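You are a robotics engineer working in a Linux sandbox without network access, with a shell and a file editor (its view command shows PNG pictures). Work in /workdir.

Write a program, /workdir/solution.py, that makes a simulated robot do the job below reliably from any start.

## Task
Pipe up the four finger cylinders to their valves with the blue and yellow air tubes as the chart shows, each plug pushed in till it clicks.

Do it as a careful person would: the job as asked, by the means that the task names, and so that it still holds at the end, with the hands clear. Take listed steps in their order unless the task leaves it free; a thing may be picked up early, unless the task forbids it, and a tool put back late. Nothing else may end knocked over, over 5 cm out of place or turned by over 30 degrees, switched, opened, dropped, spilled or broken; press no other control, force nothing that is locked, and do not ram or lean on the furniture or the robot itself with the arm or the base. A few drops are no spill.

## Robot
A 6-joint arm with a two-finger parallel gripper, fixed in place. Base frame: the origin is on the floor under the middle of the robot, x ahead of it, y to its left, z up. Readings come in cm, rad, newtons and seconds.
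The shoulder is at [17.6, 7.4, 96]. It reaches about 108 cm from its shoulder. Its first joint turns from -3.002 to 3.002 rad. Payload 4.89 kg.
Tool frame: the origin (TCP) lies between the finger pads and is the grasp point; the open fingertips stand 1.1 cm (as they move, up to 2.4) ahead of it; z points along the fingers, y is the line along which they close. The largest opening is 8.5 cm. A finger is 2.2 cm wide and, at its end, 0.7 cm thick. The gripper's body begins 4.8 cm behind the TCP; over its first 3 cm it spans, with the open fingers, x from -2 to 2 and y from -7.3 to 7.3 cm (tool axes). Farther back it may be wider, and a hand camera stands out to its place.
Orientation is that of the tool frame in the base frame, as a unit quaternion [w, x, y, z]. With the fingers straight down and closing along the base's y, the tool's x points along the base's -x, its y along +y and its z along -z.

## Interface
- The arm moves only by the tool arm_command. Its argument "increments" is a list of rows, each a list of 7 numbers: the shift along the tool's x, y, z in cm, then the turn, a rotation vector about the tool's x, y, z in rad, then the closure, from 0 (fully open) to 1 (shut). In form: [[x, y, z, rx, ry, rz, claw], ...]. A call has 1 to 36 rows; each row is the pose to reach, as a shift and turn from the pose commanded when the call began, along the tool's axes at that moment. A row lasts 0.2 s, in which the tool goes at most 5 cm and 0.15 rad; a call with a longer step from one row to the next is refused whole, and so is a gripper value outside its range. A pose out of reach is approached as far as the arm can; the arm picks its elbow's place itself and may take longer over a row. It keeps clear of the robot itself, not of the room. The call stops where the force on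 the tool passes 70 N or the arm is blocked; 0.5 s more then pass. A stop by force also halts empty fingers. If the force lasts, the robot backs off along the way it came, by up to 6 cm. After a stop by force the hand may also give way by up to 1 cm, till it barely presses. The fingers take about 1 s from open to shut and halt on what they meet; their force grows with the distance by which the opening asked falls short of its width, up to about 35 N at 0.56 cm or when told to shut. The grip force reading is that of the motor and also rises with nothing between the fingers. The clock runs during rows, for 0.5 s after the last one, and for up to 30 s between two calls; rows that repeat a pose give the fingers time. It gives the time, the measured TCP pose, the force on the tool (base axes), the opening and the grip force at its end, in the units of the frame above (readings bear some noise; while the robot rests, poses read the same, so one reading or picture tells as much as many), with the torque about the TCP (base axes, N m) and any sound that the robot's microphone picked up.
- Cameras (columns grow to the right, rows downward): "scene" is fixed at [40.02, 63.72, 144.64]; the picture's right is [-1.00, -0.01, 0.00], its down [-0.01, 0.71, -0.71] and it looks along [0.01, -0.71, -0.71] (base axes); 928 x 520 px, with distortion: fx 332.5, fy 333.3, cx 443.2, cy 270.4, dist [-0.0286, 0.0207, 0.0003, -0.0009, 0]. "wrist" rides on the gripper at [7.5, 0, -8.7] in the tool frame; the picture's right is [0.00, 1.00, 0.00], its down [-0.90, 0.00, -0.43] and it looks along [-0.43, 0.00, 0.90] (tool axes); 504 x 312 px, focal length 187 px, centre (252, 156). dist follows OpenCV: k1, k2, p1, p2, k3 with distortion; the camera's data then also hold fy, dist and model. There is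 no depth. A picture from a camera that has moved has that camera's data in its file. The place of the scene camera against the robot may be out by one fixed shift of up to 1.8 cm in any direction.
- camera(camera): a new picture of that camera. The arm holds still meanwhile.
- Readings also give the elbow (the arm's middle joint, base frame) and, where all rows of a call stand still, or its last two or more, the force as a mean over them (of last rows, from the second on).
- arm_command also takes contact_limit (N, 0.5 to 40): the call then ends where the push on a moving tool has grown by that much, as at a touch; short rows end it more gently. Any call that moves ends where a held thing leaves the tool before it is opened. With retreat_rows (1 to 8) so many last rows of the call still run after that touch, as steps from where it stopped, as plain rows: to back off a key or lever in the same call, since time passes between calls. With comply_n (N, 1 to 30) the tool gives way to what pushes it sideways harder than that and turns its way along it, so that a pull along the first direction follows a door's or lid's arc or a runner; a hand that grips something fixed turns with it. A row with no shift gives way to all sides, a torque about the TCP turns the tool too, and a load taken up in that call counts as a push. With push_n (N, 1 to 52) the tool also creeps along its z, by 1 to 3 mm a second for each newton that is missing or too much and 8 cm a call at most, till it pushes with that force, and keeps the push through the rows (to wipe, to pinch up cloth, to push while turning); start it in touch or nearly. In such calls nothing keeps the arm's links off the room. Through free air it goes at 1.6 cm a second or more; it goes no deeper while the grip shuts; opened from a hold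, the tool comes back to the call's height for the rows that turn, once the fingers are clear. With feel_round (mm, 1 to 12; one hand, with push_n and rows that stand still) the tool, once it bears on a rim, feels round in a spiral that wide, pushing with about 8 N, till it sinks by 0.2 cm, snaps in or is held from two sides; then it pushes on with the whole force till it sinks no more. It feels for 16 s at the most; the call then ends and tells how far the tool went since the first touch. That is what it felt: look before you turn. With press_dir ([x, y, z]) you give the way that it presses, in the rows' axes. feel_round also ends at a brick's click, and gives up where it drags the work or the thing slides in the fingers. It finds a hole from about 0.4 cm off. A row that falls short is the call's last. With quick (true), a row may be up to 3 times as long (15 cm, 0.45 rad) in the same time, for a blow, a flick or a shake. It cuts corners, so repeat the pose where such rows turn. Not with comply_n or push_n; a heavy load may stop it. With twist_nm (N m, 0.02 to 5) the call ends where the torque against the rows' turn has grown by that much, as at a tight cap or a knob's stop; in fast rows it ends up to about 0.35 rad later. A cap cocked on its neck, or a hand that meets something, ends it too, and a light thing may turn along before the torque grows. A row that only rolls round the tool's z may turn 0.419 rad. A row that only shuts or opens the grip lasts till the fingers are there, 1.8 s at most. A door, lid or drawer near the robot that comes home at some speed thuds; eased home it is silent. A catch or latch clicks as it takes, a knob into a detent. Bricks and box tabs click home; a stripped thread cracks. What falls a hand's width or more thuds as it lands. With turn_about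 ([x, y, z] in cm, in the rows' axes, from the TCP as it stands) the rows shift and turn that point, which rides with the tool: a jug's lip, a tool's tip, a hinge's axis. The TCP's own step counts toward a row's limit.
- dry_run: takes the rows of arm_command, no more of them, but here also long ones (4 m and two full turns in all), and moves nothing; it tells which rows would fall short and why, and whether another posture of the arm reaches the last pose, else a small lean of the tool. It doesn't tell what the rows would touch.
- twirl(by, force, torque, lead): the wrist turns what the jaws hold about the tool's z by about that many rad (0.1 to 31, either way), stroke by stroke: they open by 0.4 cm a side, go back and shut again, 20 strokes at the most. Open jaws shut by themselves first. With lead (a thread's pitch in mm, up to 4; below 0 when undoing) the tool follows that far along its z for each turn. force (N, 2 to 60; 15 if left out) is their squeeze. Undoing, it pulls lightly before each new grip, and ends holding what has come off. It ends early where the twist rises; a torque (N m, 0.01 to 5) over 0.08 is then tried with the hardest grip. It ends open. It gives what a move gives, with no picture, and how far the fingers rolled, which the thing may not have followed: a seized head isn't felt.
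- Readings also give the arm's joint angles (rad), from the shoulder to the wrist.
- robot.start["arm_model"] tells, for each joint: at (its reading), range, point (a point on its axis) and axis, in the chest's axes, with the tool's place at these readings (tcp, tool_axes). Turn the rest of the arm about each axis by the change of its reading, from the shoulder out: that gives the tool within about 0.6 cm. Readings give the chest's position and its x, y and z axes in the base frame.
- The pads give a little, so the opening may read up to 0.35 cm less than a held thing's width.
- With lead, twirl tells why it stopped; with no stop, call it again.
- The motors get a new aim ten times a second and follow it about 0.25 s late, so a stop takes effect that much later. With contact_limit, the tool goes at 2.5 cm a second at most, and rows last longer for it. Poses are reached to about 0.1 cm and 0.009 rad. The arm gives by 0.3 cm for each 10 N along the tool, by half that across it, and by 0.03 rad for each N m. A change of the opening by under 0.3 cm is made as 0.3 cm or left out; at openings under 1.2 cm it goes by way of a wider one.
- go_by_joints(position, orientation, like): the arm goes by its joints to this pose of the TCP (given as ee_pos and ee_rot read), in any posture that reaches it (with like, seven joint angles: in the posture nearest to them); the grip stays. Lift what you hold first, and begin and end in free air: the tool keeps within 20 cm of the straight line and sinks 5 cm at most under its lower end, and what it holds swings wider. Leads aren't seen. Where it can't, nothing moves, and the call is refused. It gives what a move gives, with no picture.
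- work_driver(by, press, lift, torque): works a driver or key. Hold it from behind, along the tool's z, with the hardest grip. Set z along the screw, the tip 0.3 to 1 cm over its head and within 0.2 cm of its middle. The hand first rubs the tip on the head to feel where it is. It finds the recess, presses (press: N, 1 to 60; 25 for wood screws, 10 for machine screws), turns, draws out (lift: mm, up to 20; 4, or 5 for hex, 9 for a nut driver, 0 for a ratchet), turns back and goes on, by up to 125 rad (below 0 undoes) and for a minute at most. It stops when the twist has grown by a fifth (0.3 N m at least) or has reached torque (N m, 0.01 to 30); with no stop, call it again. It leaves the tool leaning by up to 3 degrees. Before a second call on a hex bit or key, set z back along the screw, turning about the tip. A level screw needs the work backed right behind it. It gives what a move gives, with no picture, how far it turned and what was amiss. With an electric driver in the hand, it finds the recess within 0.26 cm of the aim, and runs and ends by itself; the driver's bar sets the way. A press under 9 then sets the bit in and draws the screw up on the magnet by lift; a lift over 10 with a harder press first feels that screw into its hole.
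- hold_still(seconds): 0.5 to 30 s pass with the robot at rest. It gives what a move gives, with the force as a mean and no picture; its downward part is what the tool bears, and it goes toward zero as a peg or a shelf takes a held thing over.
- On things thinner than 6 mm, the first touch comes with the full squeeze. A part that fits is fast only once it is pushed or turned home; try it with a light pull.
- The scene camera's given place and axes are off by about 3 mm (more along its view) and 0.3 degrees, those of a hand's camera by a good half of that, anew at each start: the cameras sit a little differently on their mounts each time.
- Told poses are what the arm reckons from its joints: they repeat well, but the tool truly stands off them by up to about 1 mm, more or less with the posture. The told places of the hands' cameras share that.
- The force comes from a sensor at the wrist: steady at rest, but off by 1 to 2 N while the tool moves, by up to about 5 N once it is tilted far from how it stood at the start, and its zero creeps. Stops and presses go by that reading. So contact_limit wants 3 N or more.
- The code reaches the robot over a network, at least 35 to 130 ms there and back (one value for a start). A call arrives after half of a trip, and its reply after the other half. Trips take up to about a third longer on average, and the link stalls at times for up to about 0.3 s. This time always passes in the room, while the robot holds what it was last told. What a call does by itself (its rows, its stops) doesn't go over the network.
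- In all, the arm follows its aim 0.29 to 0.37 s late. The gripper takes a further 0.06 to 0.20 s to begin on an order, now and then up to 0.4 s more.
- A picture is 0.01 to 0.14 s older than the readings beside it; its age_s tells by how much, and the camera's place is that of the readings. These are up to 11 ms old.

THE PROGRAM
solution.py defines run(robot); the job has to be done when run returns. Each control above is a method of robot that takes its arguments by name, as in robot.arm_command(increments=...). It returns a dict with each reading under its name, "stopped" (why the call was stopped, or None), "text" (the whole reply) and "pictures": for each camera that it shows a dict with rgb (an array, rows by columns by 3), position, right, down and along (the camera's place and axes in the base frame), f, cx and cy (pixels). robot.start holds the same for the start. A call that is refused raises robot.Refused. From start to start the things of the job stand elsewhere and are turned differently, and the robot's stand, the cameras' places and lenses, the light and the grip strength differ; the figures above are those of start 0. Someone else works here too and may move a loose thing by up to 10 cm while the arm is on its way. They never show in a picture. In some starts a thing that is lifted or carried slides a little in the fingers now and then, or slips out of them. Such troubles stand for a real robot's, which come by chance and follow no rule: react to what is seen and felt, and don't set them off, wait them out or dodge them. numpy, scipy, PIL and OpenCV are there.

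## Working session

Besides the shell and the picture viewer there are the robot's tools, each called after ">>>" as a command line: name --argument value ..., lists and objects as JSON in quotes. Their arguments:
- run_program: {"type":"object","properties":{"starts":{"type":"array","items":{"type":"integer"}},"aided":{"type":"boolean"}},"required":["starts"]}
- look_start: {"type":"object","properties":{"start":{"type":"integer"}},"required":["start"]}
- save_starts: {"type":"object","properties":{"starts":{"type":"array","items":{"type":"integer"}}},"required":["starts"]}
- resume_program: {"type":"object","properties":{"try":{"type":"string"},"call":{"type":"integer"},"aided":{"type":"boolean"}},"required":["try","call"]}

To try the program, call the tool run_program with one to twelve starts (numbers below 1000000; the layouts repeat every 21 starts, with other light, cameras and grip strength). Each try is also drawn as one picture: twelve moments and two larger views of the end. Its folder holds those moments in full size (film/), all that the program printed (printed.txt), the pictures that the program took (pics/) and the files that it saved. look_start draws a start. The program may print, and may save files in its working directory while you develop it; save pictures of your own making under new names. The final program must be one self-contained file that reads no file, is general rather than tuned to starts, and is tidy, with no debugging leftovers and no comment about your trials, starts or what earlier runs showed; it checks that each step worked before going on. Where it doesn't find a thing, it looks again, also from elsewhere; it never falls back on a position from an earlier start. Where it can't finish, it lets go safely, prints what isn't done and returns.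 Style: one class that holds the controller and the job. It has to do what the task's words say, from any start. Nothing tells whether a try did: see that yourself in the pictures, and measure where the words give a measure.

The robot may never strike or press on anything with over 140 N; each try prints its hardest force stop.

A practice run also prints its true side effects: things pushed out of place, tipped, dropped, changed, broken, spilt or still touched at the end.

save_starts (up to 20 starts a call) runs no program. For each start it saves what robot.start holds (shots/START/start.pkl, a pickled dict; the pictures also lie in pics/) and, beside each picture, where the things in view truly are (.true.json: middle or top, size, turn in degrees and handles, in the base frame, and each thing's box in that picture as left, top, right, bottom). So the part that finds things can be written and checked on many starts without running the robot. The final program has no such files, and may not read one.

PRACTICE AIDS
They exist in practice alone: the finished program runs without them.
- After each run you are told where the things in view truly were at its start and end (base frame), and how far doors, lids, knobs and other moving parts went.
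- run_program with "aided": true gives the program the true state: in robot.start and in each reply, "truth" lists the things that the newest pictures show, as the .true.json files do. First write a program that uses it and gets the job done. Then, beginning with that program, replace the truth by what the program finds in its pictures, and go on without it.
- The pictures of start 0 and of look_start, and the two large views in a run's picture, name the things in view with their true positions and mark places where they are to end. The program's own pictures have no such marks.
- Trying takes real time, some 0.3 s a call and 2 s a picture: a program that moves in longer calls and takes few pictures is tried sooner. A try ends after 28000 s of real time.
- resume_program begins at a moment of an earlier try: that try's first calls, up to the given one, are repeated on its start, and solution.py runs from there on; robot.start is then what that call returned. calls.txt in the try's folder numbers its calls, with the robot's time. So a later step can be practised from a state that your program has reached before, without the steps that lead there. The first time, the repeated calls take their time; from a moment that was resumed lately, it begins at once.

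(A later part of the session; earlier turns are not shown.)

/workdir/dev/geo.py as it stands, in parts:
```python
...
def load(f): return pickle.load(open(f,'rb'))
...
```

```bash
mkdir -p /workdir/src; cd /workdir; cat > src/a_head.py <<'E'
"""Pipe four finger cylinders to their valves with blue and yellow air tubes.

The hand camera finds the plate, the chart and the plugs. A plug is taken by its
barrel with the hand leaning along it, stood upright over its port and pushed in
till the microphone hears it snap. Lengths are in cm, angles in rad.
"""
from itertools import combinations, permutations, product
from types import SimpleNamespace

import cv2
import numpy as np
from scipy import ndimage, sparse
from scipy.optimize import least_squares
from scipy.sparse.csgraph import dijkstra
from scipy.spatial import cKDTree
from scipy.spatial.transform import Rotation

UP = np.array([0.0, 0.0, 1.0])
TABLE = 74.0

# The plate's frame: origin on the table under its middle, x to the rear, y to the left.
VALVE_Y = (9.6, 3.2, -3.2, -9.6)
CYLINDER_Y = (12.6, 4.2, -4.2, -12.6)
PORTS = {}
for index in range(4):
    PORTS["1234"[index], "blue"] = np.array([-11.6, VALVE_Y[index], 7.55])
    PORTS["1234"[index], "yellow"] = np.array([-7.6, VALVE_Y[index], 7.55])
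    PORTS["ABCD"[index], "blue"] = np.array([0.7, CYLINDER_Y[index], 7.15])
    PORTS["ABCD"[index], "yellow"] = np.array([8.0, CYLINDER_Y[index], 7.15])
# Blocks that stand on the table: x from, x to, y of the middle, half width, top, shade.
BLOCKS = [(-17.0, 17.0, 0.0, 17.5, 0.8, 0.8), (-13.1, -6.1, 0.0, 12.2, 2.6, 0.6),
          (-12.1, -9.0, 0.0, 15.0, 2.2, None)]
for index in range(4):
    BLOCKS += [(-13.1, -6.1, VALVE_Y[index], 1.3, 5.6, 0.55),
               (-15.8, -13.1, VALVE_Y[index], 1.35, 5.9, 0.1),
               (-15.5, -13.4, VALVE_Y[index], 1.05, 5.92, 0.85),
               (-0.7, 1.8, CYLINDER_Y[index], 2.0, 5.1, 0.2),
               (1.8, 6.8, CYLINDER_Y[index], 1.9, 5.0, 0.7),
               (6.8, 9.3, CYLINDER_Y[index], 2.0, 5.1, 0.2),
               (9.3, 12.6, CYLINDER_Y[index], 0.8, 3.8, None),
               (12.6, 14.2, CYLINDER_Y[index], 1.1, 6.5, 0.1)]
BLOCKS += [(x - 0.8, x + 0.8, y, 0.8, z, None) for x, y, z in PORTS.values()]
TABLE_FRONT, TABLE_BACK, TABLE_SIDE = -23.0, 48.0, 70.0

# The chart: its size and slope, and its blue dots from its lower left corner.
CHART_SIZE = (42.4, 30.3)
CHART_SLOPE = np.radians(60.0)
CHART_VALVES = np.array([[x, 5.9] for x in (6.55, 11.55, 16.6, 21.6)])
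CHART_CYLINDERS = np.array([[x, 16.2] for x in (4.15, 10.75, 17.35, 23.95)])

# A plug along its axis, from its middle towards its tip: from, to, radius.
STEM, NUT, BARREL = (0.55, 1.9, 0.29), (0.05, 0.55, 0.74), (-1.95, 0.05, 0.7)
BOOT, TUBE = (-2.45, -1.95, 0.32), (-3.6, -2.45, 0.2)
TIP = 1.95
TUBE_LENGTH = 34.0

# The arm: first axis, sideways offset of the wrist, links, joint ranges.
ARM_BASE = np.array([6.0, 0.0, 96.0])
WRIST_OFFSET, UPPER_ARM, FOREARM, WRIST_LINK, HAND_LENGTH = 13.4, 42.5, 39.2, 10.0, 24.2
JOINT_LOW = np.array([-2.9, -1.6, 0.2, -1.05, 0.3, -2.97])
JOINT_HIGH = np.array([2.9, 1.9, 2.78, 4.65, 2.84, 2.97])
CAMERA_PLACE = np.array([7.5, 0.0, -8.7])
CAMERA_AXES = np.array([[0.0, 1.0, 0.0], [-0.903, 0.0, -0.43], [-0.43, 0.0, 0.903]])
FULL_OPENING = 8.5


def unit(vector):
    vector = np.asarray(vector, float)
    return vector / np.maximum(np.linalg.norm(vector, axis=-1, keepdims=True), 1e-9)


def turn(rotation_vector):
    return Rotation.from_rotvec(rotation_vector).as_matrix()


def heading(angle):
    return np.array([np.cos(angle), np.sin(angle), 0.0])


def frame(z, x):
    """The axes (columns) with this z and with x as near as may be to the given one."""
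    z = unit(z)
    x = unit(x - z * np.dot(x, z))
    return np.column_stack([x, np.cross(z, x), z])


def angle_between(a, b):
    return np.arccos(np.clip(np.dot(unit(a), unit(b)), -1.0, 1.0))


def ramp(value, low, high):
    return np.clip((value - low) / (high - low), 0.0, 1.0)


def posture(position, axes):
    """The joint angles (elbow up) for a tool pose and the arm's joint places, or None."""
    wrist = position - HAND_LENGTH * axes[:, 2]
    x, y, _ = wrist - ARM_BASE
    if np.hypot(x, y) < WRIST_OFFSET + 5.0:
        return None
    pan = np.arctan2(y, x) - np.arcsin(WRIST_OFFSET / np.hypot(x, y))
    out, across = heading(pan), heading(pan + np.pi / 2)
    link = unit(np.cross(axes[:, 2], across))
    knuckle = wrist - WRIST_LINK * link
    far, high = (knuckle - ARM_BASE) @ out, knuckle[2] - ARM_BASE[2]
    cosine = (far ** 2 + high ** 2 - UPPER_ARM ** 2 - FOREARM ** 2) / (2 * UPPER_ARM * FOREARM)
    if abs(cosine) > 1.0:
        return None
    bend = np.arccos(cosine)
    lift = np.arctan2(far, high) - np.arctan2(FOREARM * np.sin(bend), UPPER_ARM + FOREARM * cosine)
    joints = np.array([pan, lift, bend, lift + bend + np.arctan2(link[2], link @ out),
                       np.arccos(axes[:, 2] @ across),
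                       np.arctan2(np.cross(axes[:, 0], link) @ axes[:, 2], -link @ axes[:, 0])])
    if np.any(joints < JOINT_LOW) or np.any(joints > JOINT_HIGH):
        return None
    elbow = ARM_BASE + UPPER_ARM * (out * np.sin(lift) + UP * np.cos(lift))
    return SimpleNamespace(joints=joints, wrist=wrist, knuckle=knuckle, elbow=elbow, across=across)


def fingertip(opening):
    """How far the fingertips stand ahead of the TCP."""
    return np.sqrt(5.715 ** 2 - (opening / 2 - 0.49) ** 2) - 3.25


def hand_bars(opening):
    """The jaws' parts as bars in the tool's y-z plane: two ends, half thickness, half width."""
    tip, half = fingertip(opening), opening / 2
    swing = np.arcsin(3.76 / 5.715) - np.arcsin((half - 0.49) / 5.715)
    joint = (3.06 + 3.17 * np.cos(swing - 0.12), -8.3 + 3.17 * np.sin(swing - 0.12))
    pivot, heel = (half + 0.78, tip - 4.5), (half + 2.57, tip - 5.1)
    bars = [((half + 0.36, tip - 0.36), (half + 0.36, tip - 3.9), 0.36, 1.1),
            ((half + 0.75, tip - 2.2), (half + 0.95, tip - 4.2), 0.4, 0.8),
            (pivot, heel, 0.65, 1.35), ((1.27, -7.66), pivot, 0.62, 1.95),
            (joint, heel, 0.65, 1.35), ((3.06, -8.3), joint, 0.65, 0.8)]
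    mirrored = [((-a[0], a[1]), (-b[0], b[1]), thick, wide) for a, b, thick, wide in bars]
    return bars + mirrored + [((-1.2, -5.6), (1.2, -5.6), 0.8, 1.7), ((-2.4, -8.2), (2.4, -8.2), 1.3, 2.0)]


def hand_balls(opening):
    """Balls (x, y, z, radius) in the tool frame that stand for the hand and its camera."""
    balls = []
    for start, end, thick, wide in hand_bars(opening):
        count = int(np.hypot(*np.subtract(end, start)) / (1.8 * thick)) + 2
        side = max(wide - 0.8 * thick, 0.0)
        balls += [(x, y, z, thick) for y, z in np.linspace(start, end, count) for x in (-side, 0.0, side)]
    balls += [(0.0, 0.0, z, 4.0) for z in (-12.0, -15.0, -18.0, -21.0, -24.0)] + [(0.0, 0.0, -26.5, 4.2)]
    balls += [(x, y, -10.0, 1.3) for x, y in 2.6 * np.array([heading(a)[:2] for a in np.arange(8) * np.pi / 4])]
    balls += [(-4.6, y, z, 1.3) for y in (-1.2, 1.2) for z in (-9.2, -11.4)]
    balls += [(8.1, y, -9.9, 1.9) for y in (-0.7, 0.7)] + [(4.6, 0.0, -11.8, 0.7), (5.8, 0.0, -11.2, 0.7)]
    return np.array(balls)


def project(view, points):
    """Pixel places (column, row) and depths of points."""
    local = (points - view.position) @ view.axes.T
    depth = np.maximum(local[..., 2], 1e-3)
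    return view.centre + view.focal * local[..., :2] / depth[..., None], depth


def rays(view, pixels):
    local = (np.asarray(pixels, float) - view.centre) / view.focal
    return unit(np.concatenate([local, np.ones_like(local[..., :1])], -1) @ view.axes)


def on_level(view, pixels, height):
    directions = rays(view, pixels)
    return view.position + directions * ((height - view.position[2]) / np.minimum(directions[..., 2:], -0.05))


def sample(image, pixels):
    """An image's values at pixel places, zero outside it."""
    flat = pixels.reshape(-1, 2)
    values = ndimage.map_coordinates(image, [flat[:, 1], flat[:, 0]], order=1, mode="constant")
    return values.reshape(pixels.shape[:-1])


def cylinder_cover(directions, origin, middle, axis, part, blur):
    """How far each ray is covered by a round part of a plug, and where along the plug it enters."""
    start, end, radius = part
    cosine = directions @ axis
    sine = np.sqrt(np.maximum(1.0 - cosine ** 2, 1e-4))
    offset = origin - middle
    aside = (directions @ np.cross(axis, offset)) / sine
    station = (offset @ axis - cosine * (directions @ offset)) / sine ** 2
    chord = np.sqrt(np.maximum(radius ** 2 - aside ** 2, 0.0))
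    beyond = np.maximum(np.maximum(start - station, station - end), 0.0) * sine
    inside = np.minimum(station - start, end - station) * sine + chord * np.abs(cosine)
    cap = (1.0 - np.hypot(aside / radius, beyond / (radius * np.abs(cosine) + 1e-3))) * radius
    margin = np.minimum(radius - np.abs(aside), np.maximum(inside, cap))
    return 0.5 + 0.5 * np.tanh(margin / blur), station * sine - chord * cosine, sine


def plug_cover(directions, origin, middle, axis, blur):
    """How far each ray sees a plug's coloured parts and its brass parts."""
    stem, _, _ = cylinder_cover(directions, origin, middle, axis, STEM, blur)
    nut, entry, sine = cylinder_cover(directions, origin, middle, axis, NUT, blur)
    plastic = np.max([cylinder_cover(directions, origin, middle, axis, part, blur)[0]
                      for part in (BARREL, BOOT, TUBE)], axis=0)
    brass = np.maximum(stem, nut)
    in_front = 0.5 + 0.5 * np.tanh((entry - NUT[0] * sine) / blur)
    whole = np.minimum(plastic + brass, 1.0)
    share = brass * (1.0 - plastic * (1.0 - in_front))
    return whole - share, share


class Unfinished(Exception):
    """A step of the job could not be done."""


class Piper:
    """The controller and the job."""

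E
cat > src/c_see.py <<'E'
    # ------------------------------------------------------------------ pictures

    def make_view(self, picture, opening):
        """A hand picture with its colour maps and the part that the hand leaves free."""
        rgb = picture["rgb"].astype(np.float32)
        view = SimpleNamespace(rgb=rgb, focal=picture["f"], told_position=np.array(picture["position"], float),
                               told_axes=np.array([picture[k] for k in ("right", "down", "along")], float),
                               centre=np.array([picture["cx"], picture["cy"]]) - 0.5)
        self.mount(view)
        hidden = np.zeros(rgb.shape[:2], np.uint8)
        for start, end, thick, wide in hand_bars(opening):
            corners = np.array([(x, y + thick * np.cos(a), z + thick * np.sin(a)) for x in (-wide, wide)
                                for y, z in (start, end) for a in np.arange(8) * np.pi / 4])
            local = (corners - CAMERA_PLACE) @ CAMERA_AXES.T
            pixels = view.centre + view.focal * local[:, :2] / np.maximum(local[:, 2:], 0.5)
            cv2.fillConvexPoly(hidden, cv2.convexHull(np.round(pixels).astype(np.int32)), 1)
        view.free = (1 - cv2.dilate(hidden, np.ones((9, 9), np.uint8))).astype(np.float32)
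        red, green, blue = rgb.transpose(2, 0, 1)
        view.grey = rgb.mean(axis=2)
        level = rgb.max(axis=2) + 0.1 * np.median(view.grey[view.free > 0]) + 3.0
        view.green = (green - red) / level
        coolness, warmth = (blue - 0.5 * (red + green)) / level, (red - blue) / level
        usual = np.median(warmth[view.free > 0])
        ground = cv2.medianBlur((255 * ramp(warmth, -0.5, 1.0)).astype(np.uint8), 51) / 170.0 - 0.5
        view.colour = {"blue": ramp(coolness + 0.4 * usual, 0.05, 0.3).astype(np.float32),
                       "yellow": ramp(warmth - np.maximum(ground, usual), 0.12, 0.42).astype(np.float32)}
        return view

    def mount(self, view, error=None):
        """Place a view's camera, allowing for how it sits on its mount."""
        error = self.mount_error if error is None else error
        view.position = view.told_position + error[:3] @ view.told_axes
        view.axes = turn(error[3:]) @ view.told_axes

    def from_plate(self, points):
        return self.plate_origin + np.asarray(points, float) @ self.plate_axes.T

    def to_plate(self, points):
        return (np.asarray(points, float) - self.plate_origin) @ self.plate_axes

    def set_plate(self, x, y, z, yaw):
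        self.plate_origin, self.plate_axes = np.array([x, y, z]), turn(UP * yaw)

    # ------------------------------------------------------------------ the plate and the chart

    def find_plate(self, view):
        """Match the plate's pattern of light, dark and table green; tell how well it fits."""
        spots, shades = [], []
        for x, y in product(np.arange(-16.25, 16.5, 0.65), np.arange(-16.9, 17.0, 0.65)):
            over = [b for b in BLOCKS if b[0] <= x <= b[1] and abs(y - b[2]) <= b[3]]
            top = max(over, key=lambda block: block[4])
            if top[5] is not None:
                spots.append((x, y, top[4]))
                shades.append(top[5])
        spots, shades = np.array(spots), np.array(shades) - np.mean(shades)
        along = np.linspace(-16.0, 16.0, 17)
        rim = np.array([p for t in along for p in ((-17.0, t, 0.4), (t, 17.5, 0.4), (t, -17.5, 0.4))])
        outward = np.tile([(-1.5, 0.0, 0.0), (0.0, 1.5, 0.0), (0.0, -1.5, 0.0)], (len(along), 1))

        def scores(places, yaw, blur, stride):
            def read(image, points):
                pixels = project(view, places[:, None] + points @ turn(UP * yaw).T)[0]
                return sample(image, pixels), sample(view.free, pixels)
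            grey, free = read(cv2.GaussianBlur(np.log(view.grey + 8.0), (0, 0), blur), spots[::stride])
            grey = (grey - (grey * free).sum(1, keepdims=True) / (free.sum(1, keepdims=True) + 1e-6)) * free
            match = grey @ shades[::stride] / (np.linalg.norm(grey, axis=1) * np.linalg.norm(shades[::stride]) + 1e-6)
            outer, outer_free = read(view.green, rim + outward)
            inner, inner_free = read(view.green, rim - outward)
            return match + 0.5 * (np.clip((outer - inner) / 0.1, -1.0, 1.0) * outer_free * inner_free).mean(1)

        middle = on_level(view, view.centre - (0.0, 30.0), TABLE)
        best, yaws = np.array([middle[0], middle[1], TABLE]), (-0.2, -0.1, 0.0, 0.1, 0.2)
        for span, step, blur, stride in ((30.0, 1.2, 2.0, 7), (1.5, 0.3, 0.7, 1), (0.4, 0.1, 0.5, 1)):
            shifts = np.arange(-span, span + 1e-6, step)
            places = best + np.array([(x, y, 0.0) for x in shifts for y in shifts])
            table = np.array([scores(places, yaw, blur, stride) for yaw in yaws])
            row, column = np.unravel_index(table.argmax(), table.shape)
            best, yaw = places[column], yaws[row]
            yaws = yaw + (yaws[1] - yaws[0]) * np.linspace(-0.6, 0.6, 7)
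        self.set_plate(*best, yaw)
        return table.max()

    def find_mouth(self, view, port, span):
        """The pixel place of a port's dark mouth near where it is expected, or None."""
        circle = np.array([heading(a) for a in np.arange(16) * np.pi / 8])
        if sample(view.free, project(view, port + 1.2 * circle)[0]).min() < 0.99:
            return None
        middle = port
        for reach in (span, span / 6):
            shifts = np.linspace(-reach, reach, 13)
            places = middle + np.array([(x, y, 0.0) for x in shifts for y in shifts])
            hole, ring = (np.log(sample(view.grey, project(view, places[:, None] + radius * circle)[0]) + 10.0)
                          for radius in (0.2, 0.52))
            step = ring - hole
            score = step.mean(1) - 0.7 * step.std(1) - 0.7 * hole.std(1)
            middle = places[score.argmax()]
        return project(view, middle)[0] if score.max() > 0.15 else None

    def calibrate(self, views):
        """Fit the plate's place and the camera's seat to the ports seen; tell their count and misfit."""
        spread = np.array([0.25, 0.25, 0.25, 0.005, 0.005, 0.005])
        yaw = np.arctan2(self.plate_axes[1, 0], self.plate_axes[0, 0])
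        state = np.concatenate([self.plate_origin, [yaw], self.mount_error])

        def misfit(values):
            self.set_plate(*values[:4])
            for view in views:
                self.mount(view, values[4:])
            errors = [project(view, self.from_plate(ports))[0] - pixels for view, ports, pixels in sights]
            return np.concatenate([np.concatenate(errors).ravel() / 0.5, values[4:] / spread,
                                   [(values[2] - TABLE) / 0.1]])

        for span in (0.6, 0.3):
            sights = []
            for view in views:
                found = [(port, self.find_mouth(view, self.from_plate(port), span)) for port in PORTS.values()]
                found = [pair for pair in found if pair[1] is not None]
                if found:
                    sights.append((view, *map(np.array, zip(*found))))
            if not sights:
                return 0, np.inf
            state = least_squares(misfit, state, loss="soft_l1", x_scale="jac").x
            errors = misfit(state)[:-7] * 0.5
        self.mount_error = state[4:]
        return len(errors) // 2, np.median(np.abs(errors))

    @staticmethod
    def chart_frame(x, y, yaw):
        """The chart's lower left corner and its axes: to the right, up its face, and out of its back."""
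        right = heading(yaw - np.pi / 2)
        rising = heading(yaw) * np.cos(CHART_SLOPE) + UP * np.sin(CHART_SLOPE)
        corner = np.array([x, y, TABLE + 0.1]) - right * CHART_SIZE[0] / 2
        return corner, np.array([right, rising, np.cross(rising, right)])

    def find_chart(self, view):
        """Find the chart by its blue dots and its lower edge; tell how well it fits."""
        marks = np.vstack([CHART_VALVES, CHART_CYLINDERS, [(29.5, 10.4)]])
        edge = np.column_stack([np.linspace(1.5, CHART_SIZE[0] - 1.5, 14), np.zeros(14)])
        beside = np.vstack([marks + (1.6, 0.0), marks - (1.6, 0.0)])
        best, yaws = self.from_plate([27.0, 0.0, 0.0])[:2], np.arange(-0.36, 0.37, 0.04)
        for span, step, blur in (((11.0, 24.0), 0.7, 1.2), ((0.9, 0.9), 0.15, 0.6)):
            blue = cv2.GaussianBlur(view.colour["blue"] * view.free, (0, 0), blur)
            shifts = np.array(list(product(*(np.arange(-s, s + 1e-6, step) for s in span))))
            table = []
            for yaw in yaws:
                corner, axes = self.chart_frame(*best, yaw)
                corners = corner + np.column_stack([shifts, np.zeros(len(shifts))])

                def read(image, spots):
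                    return sample(image, project(view, corners[:, None] + spots @ axes[:2])[0])
                border = np.clip((read(view.green, edge - (0.0, 1.0)) - read(view.green, edge + (0.0, 1.0))) / 0.1, -1, 1)
                table.append(read(blue, marks).mean(1) - read(blue, beside).mean(1) + 0.3 * border.mean(1))
            row, column = np.unravel_index(np.argmax(table), np.shape(table))
            best, yaw = best + shifts[column], yaws[row]
            yaws = yaw + np.linspace(-0.04, 0.04, 9)
        self.chart_corner, self.chart_axes = self.chart_frame(*best, yaw)
        return np.max(table)

    def read_chart(self, view):
        """Which cylinder each valve's line leads to, and by how much that reading beats the next."""
        steps = np.linspace(0.12, 0.88, 30)[:, None]
        blue = cv2.dilate(view.colour["blue"], np.ones((1, 2), np.uint8))
        ink = np.zeros((4, 4))
        for i, j in product(range(4), range(4)):
            line = CHART_VALVES[i] + steps * (CHART_CYLINDERS[j] - CHART_VALVES[i])
            ink[i, j] = sample(blue, project(view, self.chart_corner + line @ self.chart_axes[:2])[0]).mean()
        ranked = sorted(permutations(range(4)), key=lambda order: -ink[range(4), order].sum())
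        totals = [ink[range(4), order].sum() for order in ranked[:2]]
        return {"1234"[i]: "ABCD"[j] for i, j in enumerate(ranked[0])}, (totals[0] - totals[1]) / (totals[0] + 1e-6)

    # ------------------------------------------------------------------ plugs

    @staticmethod
    def barrel_spots(view, colour):
        """Pixel places where a colour is as broad as a plug's barrel."""
        image = view.colour[colour] * view.free
        rows, columns = np.indices(image.shape)
        depth = project(view, on_level(view, np.stack([columns, rows], -1), TABLE + 2.0))[1]
        radius = np.clip(0.62 * view.focal / depth, 1.5, 9.0)
        sizes = np.array([1.5, 2.2, 3.2, 4.5, 6.3, 9.0])
        response = np.zeros(image.shape)
        for k, size in enumerate(sizes):
            grid = np.arange(-10, 11)
            disc = ramp(size - np.hypot(*np.meshgrid(grid, grid)), -0.5, 0.5)
            weight = np.interp(radius, sizes, np.arange(len(sizes)) == k)
            response += weight * cv2.filter2D(image, -1, disc / disc.sum())
        response = cv2.GaussianBlur(response, (0, 0), 1.2)
        peaks = (response == ndimage.maximum_filter(response, 5)) & (response > 0.5)
        return np.argwhere(peaks)[:, ::-1]

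    def hidden_by_plate(self, view, point):
        line = point + np.arange(1.0, 14.0, 0.4)[:, None] * unit(view.position - point)
        return self.block_distance(line).min() < 0.0

    def plug_patches(self, views, middle, colour):
        """The pixels round a plug's place in the views that show it."""
        patches = []
        for view in views:
            pixel, depth = project(view, middle)
            if sample(view.free, pixel[None])[0] < 0.5 or self.hidden_by_plate(view, middle):
                continue
            reach = 3.6 * view.focal / depth
            rows, columns = np.nonzero(view.free)
            near = np.hypot(columns - pixel[0], rows - pixel[1]) < reach
            if reach > 42:
                near &= (rows + columns) % 2 == 0
            rows, columns = rows[near], columns[near]
            patches.append(SimpleNamespace(
                origin=view.position, directions=rays(view, np.column_stack([columns, rows])),
                blur=1.1 * depth / view.focal, blue=view.colour["blue"][rows, columns],
                warm=view.colour["yellow"][rows, columns]))
        return patches

    @staticmethod
    def plug_misfit(patch, colour, middle, axis):
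        """What a plug at this pose leaves unexplained in a patch, and how much of the patch it covers."""
        plastic, brass = plug_cover(patch.directions, patch.origin, middle, axis, patch.blur)
        if colour == "blue":
            return np.concatenate([patch.blue - plastic, 0.7 * (patch.warm - 0.8 * brass)]), plastic + brass
        return (patch.warm - plastic - 0.8 * brass) * (1.0 - 0.8 * patch.blue), plastic + brass

    def fit_plug(self, views, colour, middle, axis, steadiness=(0.0, 0.0)):
        """Refine a plug's pose against the views; steadiness holds its place and its direction."""
        for _ in range(2):
            patches = self.plug_patches(views, middle - 0.7 * axis, colour)
            if not patches:
                return None
            for patch in patches:
                near = sum(plug_cover(patch.directions, patch.origin, middle, axis, 0.45)) > 0.08
                patch.directions, patch.blue, patch.warm = patch.directions[near], patch.blue[near], patch.warm[near]
            sideways = frame(axis, np.roll(axis, 1) + (0.3, -0.5, 0.1))[:, :2]

            def misfit(values):
                pose = middle + values[:3], unit(axis + sideways @ values[3:])
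                return np.concatenate([self.plug_misfit(patch, colour, *pose)[0] for patch in patches]
                                      + [values[:3] * steadiness[0], values[3:] * steadiness[1]])

            values = least_squares(misfit, np.zeros(5), x_scale=(1, 1, 1, 0.5, 0.5), max_nfev=12,
                                   ftol=1e-3, xtol=1e-3).x
            middle, axis = middle + values[:3], unit(axis + sideways @ values[3:])
        fits = []
        for patch in patches:
            errors, cover = self.plug_misfit(patch, colour, middle, axis)
            fits.append(1.0 - (errors ** 2).sum() / ((cover ** 2).sum() + 1.0))
        return SimpleNamespace(colour=colour, middle=middle, axis=axis, fit=float(np.mean(fits)), seen=len(fits))

    def guess_axes(self, views, colour, barrel):
        """Likely directions of a plug with its barrel here: colour on the parts, none beside them."""
        turns = np.arange(300)
        rise = 1.0 - (turns + 0.5) / 150
        axes = np.array([heading(2.39996 * k) for k in turns]) * np.sqrt(1 - rise ** 2)[:, None] + rise[:, None] * UP
        score = np.zeros(len(axes))
        for view in views:
            if self.hidden_by_plate(view, barrel):
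                continue
            aside = unit(np.cross(axes, barrel - view.position))

            def read(name, along, across):
                points = barrel + along * axes + across * aside
                return sample(view.colour[name] * view.free, project(view, points)[0])
            for along in (-0.6, 0.0, 0.6):
                score += sum(read(colour, along, s * 0.45) - read(colour, along, s * 1.0) for s in (-1, 1)) / 3
            for along in (-1.6, -2.3, -3.0):
                score += read(colour, along, 0.0) - sum(read(colour, along, s) for s in (-0.6, 0.6)) / 2
            for along in (1.3, 2.1):
                score += read("yellow", along, 0.0)
            score -= read(colour, 3.6, 0.0) + read(colour, 4.2, 0.0)
        first = axes[score.argmax()]
        return [first, axes[np.where(axes @ first < 0.5, score, -np.inf).argmax()]]

    def find_plugs(self, views, colour, wanted):
        """The loose plugs of a colour that two views or more show, where wanted(point) holds."""
        sights = [(view, rays(view, self.barrel_spots(view, colour))) for view in views]
        places = []
        for (one, first), (two, second) in combinations(sights, 2):
            for a, b in product(first, second):
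                if abs(a @ b) < 0.995:
                    s, t = np.linalg.lstsq(np.column_stack([a, -b]), two.position - one.position, rcond=None)[0]
                    near, far = one.position + s * a, two.position + t * b
                    if np.linalg.norm(near - far) < 0.7 and TABLE - 6.0 < near[2] < TABLE + 20.0:
                        places.append((near + far) / 2)
        places = [p for p in places if wanted(p) and self.may_hold_plug(p)]
        support = [self.colour_support(views, colour, p) for p in places]
        plugs, tried = [], []
        for k in np.argsort(support)[::-1]:
            barrel = places[k]
            if support[k] < 0.6 or any(np.linalg.norm(barrel - p) < 0.7 for p in tried):
                continue
            tried.append(barrel)
            if any(self.overlap(plug, barrel) for plug in plugs if plug.fit > 0.7):
                continue
            for axis in self.guess_axes(views, colour, barrel):
                plug = self.fit_plug(views, colour, barrel + 0.85 * axis, axis)
                if plug and plug.seen > 1 and plug.fit > 0.45 and self.may_hold_plug(plug.middle):
                    plugs.append(plug)
        kept = []
        for plug in sorted(plugs, key=lambda plug: -plug.fit):
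            if not any(self.overlap(other, plug.middle - 0.85 * plug.axis) for other in kept):
                kept.append(plug)
        return kept

    @staticmethod
    def overlap(plug, point):
        along = np.clip((point - plug.middle) @ plug.axis, -1.7, 1.0)
        return np.linalg.norm(point - plug.middle - along * plug.axis) < 1.0

    def colour_support(self, views, colour, point):
        """How much of this colour the views that can see a point show there."""
        values = []
        for view in views:
            pixels = project(view, point + 0.35 * np.vstack([view.axes[:2], -view.axes[:2]]))[0]
            if sample(view.free, pixels).min() > 0.5 and not self.hidden_by_plate(view, point):
                values.append(sample(view.colour[colour], pixels).mean())
        return np.mean(values) if len(values) > 1 else 0.0

    def may_hold_plug(self, point):
        """Whether a loose plug's middle can be here: in free air, off the chart and the filled ports."""
        local = self.to_plate(point)
        over_table = local[0] > TABLE_FRONT + 0.3
        return (self.block_distance(point[None])[0] > 0.25 and self.chart_distance(point[None])[0] > 0.8
                and (local[2] > 0.25 or not over_table) and TABLE_FRONT - 12.0 < local[0] < TABLE_BACK - 2.0
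                and abs(local[1]) < TABLE_SIDE - 2.0)

    # ------------------------------------------------------------------ distances

    def block_distance(self, points):
        """Distance to the plate's parts and the plugs that are in; below zero inside them."""
        blocks = [block[:5] for block in BLOCKS]
        blocks += [(x - 0.7, x + 0.7, y, 0.7, z + 2.6) for x, y, z in (PORTS[port] for port in self.filled)]
        low, high, middle, half, top = np.array(blocks).T
        x, y, z = (c[:, None] for c in self.to_plate(points).T)
        gaps = np.stack([np.maximum(low - x, x - high), np.abs(y - middle) - half, z - top])
        return (np.linalg.norm(np.maximum(gaps, 0.0), axis=0) + np.minimum(gaps.max(axis=0), 0.0)).min(axis=1)

    def chart_distance(self, points):
        """Distance to the chart and the stand behind it."""
        across, rising, behind = ((points - self.chart_corner) @ self.chart_axes.T).T
        gaps = np.stack([np.abs(across - CHART_SIZE[0] / 2) - CHART_SIZE[0] / 2, rising - CHART_SIZE[1], -behind])
        return np.linalg.norm(np.maximum(gaps, 0.0), axis=0) + np.minimum(gaps.max(axis=0), 0.0)

E
cat > tmp/t1.py <<'E'
import sys,pickle,time,json,glob
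exec(open('src/a_head.py').read()+open('src/c_see.py').read())
np.set_printoptions(precision=2,suppress=True,linewidth=150)
ims=[]
for d in sorted(glob.glob('runs/005_*')):
    s=int(d.split('start')[1])
    P=Piper(); P.mount_error=np.zeros(6); P.filled=[]
    V=[P.make_view(pickle.load(open(f'{d}/v_0{i}_wrist.pkl','rb')),8.5) for i in (1,2,3,4)]
    t=time.time(); sc=P.find_plate(V[0]); o=P.plate_origin.copy(); t1=time.time()-t
    n=P.calibrate(V[1:]); t2=time.time()-t
    for v in V: P.mount(v)
    c=P.find_chart(V[0]); t3=time.time()-t
    print(s,round(sc,2),o,P.plate_origin,round(P.plate_axes[1,0],4),n[0],round(n[1],2),P.mount_error*[1,1,1,57,57,57],'chart',round(c,2),P.to_plate(P.chart_corner),P.chart_axes[0],''.join(P.read_chart(V[0])[0].values()),round(P.read_chart(V[0])[1],2),np.array([t1,t2,t3]))
    T=[x for x in json.load(open(f'shots/{s}/pics/000_scene.true.json'))['things'] if 'plug' in x['name']]
    t=time.time(); allp=[]
    for col in ('blue','yellow'):
        pl=P.find_plugs(V,col,lambda p:True); allp+=pl
        o=[]
        for p in pl:
            e=min([p.middle-x['centre'] for x in T if x['name'].startswith(col)],key=np.linalg.norm)
            o.append(f"{p.fit:.2f}/{p.seen}"+(f"{e}" if np.linalg.norm(e)<1 else f"z{p.middle[2]:.1f}")+f"{np.degrees(p.axis[2]):.0f}")
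        print('   ',col,len(pl),' '.join(o)[:230])
    print('   t',round(time.time()-t,1))
    im=V[0].rgb[:,:,::-1].astype(np.uint8).copy(); im[V[0].free==0]//=2; im[V[0].free==0]+=np.uint8([60,0,60])
    for p in allp:
        a,b=project(V[0],np.array([p.middle-2*p.axis,p.middle+2*p.axis]))[0].round().astype(int); cv2.arrowedLine(im,tuple(a),tuple(b),(0,0,255),1)
    ims.append(im)
cv2.imwrite('tmp/a.png',np.vstack([np.hstack(ims[i:i+4]) for i in (0,4,8)]))
E
python3 tmp/t1.py
```

```text
0 0.89 [ 81.38 -15.02  74.  ] [ 81.88 -15.06  73.98] -0.0004 23 0.05 [-0.    0.03 -0.12 -0.1   0.06 -0.09] chart 0.91 [16.79 31.85  0.12] [ 0.18 -0.98  0.  ] BADC 0.39 [0.79 0.85 0.98]
    blue 6 0.91/3[-0.09  0.03  0.14]-1 0.91/3[-0.06 -0.01  0.14]-0 0.88/3[-0.03  0.02  0.35]-15 0.88/3[-0.11  0.03  0.2 ]-14 0.87/3[-0.04 -0.02  0.09]-10 0.77/2[ 0.04 -0.03  0.11]-5
    yellow 10 0.93/2z75.17 0.92/3z75.0-5 0.91/3z75.1-8 0.90/3z75.0-10 0.90/4[0.13 0.17 0.05]0 0.90/3[-0.08  0.03  0.21]-1 0.89/2z74.82 0.78/3z77.451 0.72/3z74.746 0.70/3z77.7-15
   t 4.5
1 0.9 [ 66.7  -19.98  74.  ] [ 66.8 -20.   74. ] -0.0011 34 0.11 [-0.   -0.    0.01  0.08  0.11  0.01] chart 0.79 [22.19  9.48  0.1 ] [ 0.04 -1.    0.  ] BADC 0.14 [0.81 0.88 1.02]
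    blue 12 0.90/2[ 0.01 -0.39 -0.17]-2 0.90/3[-0.14 -0.06  0.1 ]-6 0.90/3[-0.11 -0.05  0.08]-6 0.90/2[-0.   -0.28 -0.08]-2 0.87/3[-0.05 -0.01  0.11]-7 0.87/3[-0.04  0.01  0.11]-8 0.87/4[-0.04  0.05  0.12]-9 0.80/4[-0.08 -0.09  0.15]-5 0.55/3
    yellow 17 0.90/4[-0.03 -0.08 -0.02]-13 0.88/4z74.8-5 0.88/4z74.8-6 0.88/4[-0.01  0.05  0.13]-3 0.87/3z74.8-5 0.86/2z74.9-12 0.86/2z75.0-12 0.85/3z75.0-4 0.81/3z74.540 0.79/3z75.749 0.77/4z74.530 0.77/3z77.245 0.61/4z74.946 0.59/2z74.535 0.5
   t 9.1
14 0.86 [ 76.32 -10.26  74.  ] [ 76.77 -10.11  73.96] -0.0002 33 0.07 [-0.    0.07 -0.33  0.01 -0.13 -0.04] chart 0.86 [22.15 22.8   0.14] [-0. -1.  0.] BADC 0.35 [0.78 0.86 0.99]
    blue 8 0.89/3[-0.2  -0.07  0.17]-9 0.89/4[-0.15 -0.08  0.17]-19 0.88/3[-0.11 -0.12  0.06]-3 0.88/2[-0.32 -0.07  0.25]-2 0.88/2[-0.36 -0.01  0.19]-3 0.88/3[-0.13 -0.14  0.19]-13 0.88/4[-0.16 -0.11  0.12]-11 0.74/3[-0.11 -0.13  0.22]-13
    yellow 18 0.89/3[-0.2  -0.09  0.05]-11 0.87/3[-0.19 -0.12  0.  ]-15 0.86/2z74.81 0.85/2z74.90 0.84/3z74.8-5 0.84/3z74.7-5 0.83/3z74.6-22 0.83/3z74.6-19 0.82/4z74.630 0.82/3z74.929 0.81/3z76.842 0.81/4z74.937 0.77/2z75.044 0.68/3z75.121 0.64
   t 7.3
16 0.93 [ 66.77 -15.08  74.  ] [ 66.89 -15.02  73.97] 0.0003 39 0.09 [ 0.    0.06 -0.25  0.23 -0.06 -0.18] chart 1.29 [24.07 27.97  0.13] [-0.05 -1.    0.  ] BADC 0.38 [0.81 0.89 1.03]
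    blue 8 0.90/3[-0.04  0.11  0.19]-2 0.90/4[-0.04 -0.06  0.07]-2 0.89/3[-0.1   0.08  0.21]-6 0.88/4[ 0.01 -0.02  0.08]-3 0.88/3[-0.06  0.03  0.16]3 0.88/3[-0.09  0.02  0.16]1 0.87/3[ 0.01 -0.07  0.26]-9 0.86/3[ 0.04 -0.09  0.18]-8
    yellow 34 0.86/4[-0.04 -0.03  0.1 ]-0 0.85/4[-0.02 -0.01  0.12]-3 0.85/3z74.81 0.84/3z74.8-0 0.84/3z74.9-17 0.83/3z74.9-20 0.83/3z75.1-9 0.82/3z75.1-9 0.81/3z74.240 0.79/2z79.6-10 0.79/3z75.452 0.79/3z74.242 0.78/3z75.550 0.76/3z77.054 0.75
   t 12.2
18 0.84 [76.63 -5.45 74.  ] [76.93 -4.97 73.97] -0.001 33 0.1 [-0.    0.06 -0.28  0.09 -0.04  0.09] chart 0.91 [20.67 20.44  0.13] [ 0.01 -1.    0.  ] BADC 0.31 [0.81 0.88 1.02]
    blue 8 0.89/2[-0.1   0.15  0.1 ]-0 0.89/3[0.1  0.11 0.14]-18 0.88/3[-0.02  0.07  0.14]-12 0.88/3[0.03 0.2  0.09]-18 0.88/3[0.02 0.03 0.12]-15 0.88/3[ 0.16  0.09 -0.04]-18 0.87/3[ 0.08  0.09 -0.03]-17 0.87/3[-0.1   0.05  0.18]-12
    yellow 12 0.91/3[ 0.02 -0.05  0.28]2 0.90/3[-0.08  0.14  0.18]3 0.88/3z74.6-8 0.88/4z74.8-5 0.85/3z74.6-9 0.84/3z74.8-7 0.79/3z76.356 0.78/3z74.445 0.77/3z76.956 0.75/3z74.547 0.75/3z76.853 0.57/3z74.345
   t 6.4
2 0.87 [66.88 -5.18 74.  ] [66.89 -4.95 73.97] -0.0007 37 0.16 [-0.    0.06 -0.28  0.12 -0.06 -0.02] chart 1.28 [28.46 22.    0.13] [-0.02 -1.    0.  ] BADC 0.44 [0.82 0.9  1.04]
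    blue 8 0.90/3[-0.15  0.03  0.34]-18 0.90/3[-0.11  0.04  0.29]-15 0.90/3[-0.02  0.14  0.1 ]-12 0.88/3[-0.04  0.11  0.16]-13 0.87/3[-0.07  0.11  0.08]-3 0.87/3[-0.01  0.14  0.08]-6 0.87/3[0.04 0.   0.15]-14 0.86/3[0.03 0.03 0.19]-14
    yellow 45 0.88/3[ 0.01 -0.17  0.22]-3 0.86/3z74.7-18 0.85/2z74.8-15 0.84/3[ 0.02 -0.16  0.22]-2 0.83/3z74.8-6 0.82/3z74.7-6 0.82/4z74.9-12 0.81/4z74.7-13 0.79/3z75.257 0.79/4z75.442 0.77/3z76.055 0.77/3z77.157 0.77/3z75.048 0.75/3z77.7-14 0
   t 15.7
20 0.81 [ 76.6 -15.   74. ] [ 76.83 -15.12  73.97] -0.0008 31 0.07 [ 0.    0.05 -0.23 -0.01  0.16  0.03] chart 1.0 [16.11 30.77  0.13] [ 0.2  -0.98  0.  ] BADC 0.26 [0.81 0.87 1.01]
    blue 8 0.88/4[-0.08 -0.16  0.11]-6 0.88/3[-0.09 -0.19  0.1 ]-5 0.87/3[-0.12 -0.22 -0.02]-0 0.85/3[-0.02 -0.14  0.31]-6 0.85/2[-0.25 -0.15  0.16]-10 0.85/3[-0.11 -0.16  0.24]-7 0.83/3[-0.19  0.    0.16]10 0.81/3[-0.16  0.07  0.21]15
    yellow 18 0.87/4[-0.08 -0.2   0.2 ]7 0.86/2z74.73 0.86/3z74.73 0.85/3[ 0.03  0.04 -0.06]-8 0.84/3z74.7-21 0.83/3z74.9-3 0.83/3z75.2-17 0.82/3z74.5-19 0.79/4z75.245 0.77/3z75.145 0.76/3z77.252 0.73/3z74.834 0.73/4z75.749 0.73/3z75.045 0.73/2
   t 6.0
3 0.91 [76.55 -4.96 74.  ] [76.72 -4.95 74.03] -0.0004 33 0.06 [ 0.   -0.05  0.19 -0.11  0.15 -0.  ] chart 0.82 [21.64 11.26  0.07] [ 0.09 -1.    0.  ] BADC 0.35 [0.76 0.83 0.96]
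    blue 8 0.90/3[-0.23  0.05  0.16]-12 0.89/3[-0.27  0.02  0.13]-11 0.89/3[-0.22  0.11  0.09]-11 0.89/3[-0.29  0.06  0.2 ]-10 0.88/2[-0.19  0.06  0.18]-4 0.87/2[-0.17  0.05  0.14]-5 0.72/3[-0.14  0.25  0.03]-14 0.62/3[-0.09  0.04  0.26]-16
    yellow 14 0.90/3[-0.11  0.07 -0.02]-4 0.90/3z74.7-15 0.90/3[-0.1   0.16 -0.08]-5 0.89/2z75.213 0.88/3z75.0-16 0.87/3z74.8-12 0.87/4z74.9-8 0.79/3z74.953 0.77/3z76.747 0.76/3z74.848 0.75/3z74.935 0.74/3z74.747 0.66/2z94.3-30 0.48/3z75.033
   t 5.2
4 0.87 [ 72.01 -10.3   74.  ] [ 71.9  -10.04  73.96] -0.0008 34 0.08 [ 0.    0.07 -0.48 -0.08 -0.15 -0.11] chart 1.1 [21.45  8.23  0.14] [ 0.04 -1.    0.  ] BADC 0.38 [0.81 0.88 1.02]
    blue 8 0.90/3[-0.07  0.04  0.14]-6 0.90/3[-0.05 -0.05  0.07]-7 0.89/2[-0.38  0.09  0.56]-13 0.89/2[-0.22 -0.01  0.42]-14 0.87/3[ 0.04 -0.04  0.  ]-1 0.86/3[0.04 0.05 0.09]-15 0.86/3[0.01 0.06 0.1 ]-16 0.85/3[ 0.03 -0.   -0.01]-1
    yellow 24 0.89/3[ 0.05 -0.1  -0.04]-10 0.89/4[ 0.03 -0.05  0.06]-1 0.87/2z74.8-8 0.87/3z74.8-6 0.84/4z74.8-12 0.84/3z74.9-15 0.83/3z74.8-9 0.82/3z74.8-9 0.78/3z75.352 0.78/3z74.648 0.78/3z75.048 0.77/3z77.056 0.74/3z74.848 0.63/3z75.523 0.6
   t 9.5
7 0.89 [ 81.4  -10.34  74.  ] [ 81.78 -10.07  73.97] 0.0012 25 0.07 [-0.    0.06 -0.31 -0.15 -0.2   0.04] chart 0.82 [24.92 25.49  0.13] [-0.03 -1.    0.  ] BADC 0.33 [0.78 0.84 0.97]
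    blue 15 0.87/3[-0.22 -0.09  0.26]-17 0.87/3[-0.2  -0.04  0.32]-18 0.85/2[-0.23 -0.05  0.13]-7 0.83/3[-0.18 -0.08  0.19]-15 0.83/2[-0.21  0.02  0.12]-16 0.83/3[-0.18  0.15  0.09]-20 0.83/3[-0.18 -0.07  0.15]-13 0.61/3z79.15 0.59/3z75.530 0
    yellow 19 0.91/3[-0.03 -0.05 -0.13]-17 0.90/2z74.7-1 0.89/4[-0.1   0.01  0.11]3 0.88/2z74.81 0.88/3z74.6-17 0.86/3z74.8-15 0.85/3z74.9-15 0.84/3z74.5-31 0.80/3z77.053 0.78/3z77.4-24 0.73/4z75.449 0.72/3z76.6-25 0.71/3z76.6-25 0.62/3z79.642 
   t 11.5
8 0.91 [ 71.71 -15.28  74.  ] [ 71.96 -15.03  73.98] -0.001 34 0.09 [ 0.    0.03 -0.1   0.12 -0.16 -0.06] chart 1.07 [21.    8.9   0.12] [ 0.18 -0.98  0.  ] BADC 0.41 [0.76 0.83 0.96]
    blue 8 0.91/3[-0.04  0.    0.17]-3 0.90/3[-0.05  0.08  0.14]-3 0.90/4[ 0.03 -0.    0.17]-12 0.90/3[ 0.02 -0.01  0.1 ]-5 0.90/3[-0.    0.05  0.13]-4 0.90/3[-0.06 -0.09  0.31]-14 0.88/3[ 0.08 -0.02  0.21]-9 0.88/3[0.08 0.02 0.25]-10
    yellow 20 0.87/3[0.08 0.04 0.19]-11 0.87/3z74.8-4 0.86/3z74.7-5 0.86/3z74.8-21 0.85/3z74.85 0.84/3z74.8-20 0.84/3z74.8-11 0.84/3[ 0.11 -0.01 -0.02]-10 0.79/3z76.148 0.78/3z74.347 0.77/3z77.348 0.77/4z75.144 0.77/4z75.545 0.67/3z74.436 0.65/
   t 9.2
9 0.84 [71.63 -5.1  74.  ] [71.73 -4.88 74.01] 0.0002 38 0.11 [ 0.   -0.01  0.05  0.02  0.02 -0.02] chart 0.98 [20.21 26.73  0.09] [ 0.04 -1.    0.  ] BADC 0.42 [0.78 0.86 0.99]
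    blue 11 0.90/3[-0.16  0.17  0.27]-16 0.89/3[-0.27  0.2   0.17]-15 0.89/3[-0.27  0.12  0.27]-21 0.89/3[-0.18  0.14  0.25]-16 0.87/3[-0.17  0.19  0.24]-16 0.87/4[-0.16  0.16  0.14]-3 0.87/3[-0.14  0.25  0.19]-17 0.85/3[-0.24  0.22  0.14]-3 
    yellow 26 0.89/3[-0.19  0.12  0.06]-6 0.88/2z75.4-9 0.87/3z74.9-7 0.85/4z74.435 0.85/3z75.0-13 0.85/3[-0.15  0.1   0.14]-15 0.84/3z75.0-6 0.82/3z75.0-12 0.82/3z77.257 0.80/3z76.057 0.80/3z75.0-4 0.78/3z76.656 0.77/3z74.844 0.76/3z75.348 0.6
   t 11.5
```

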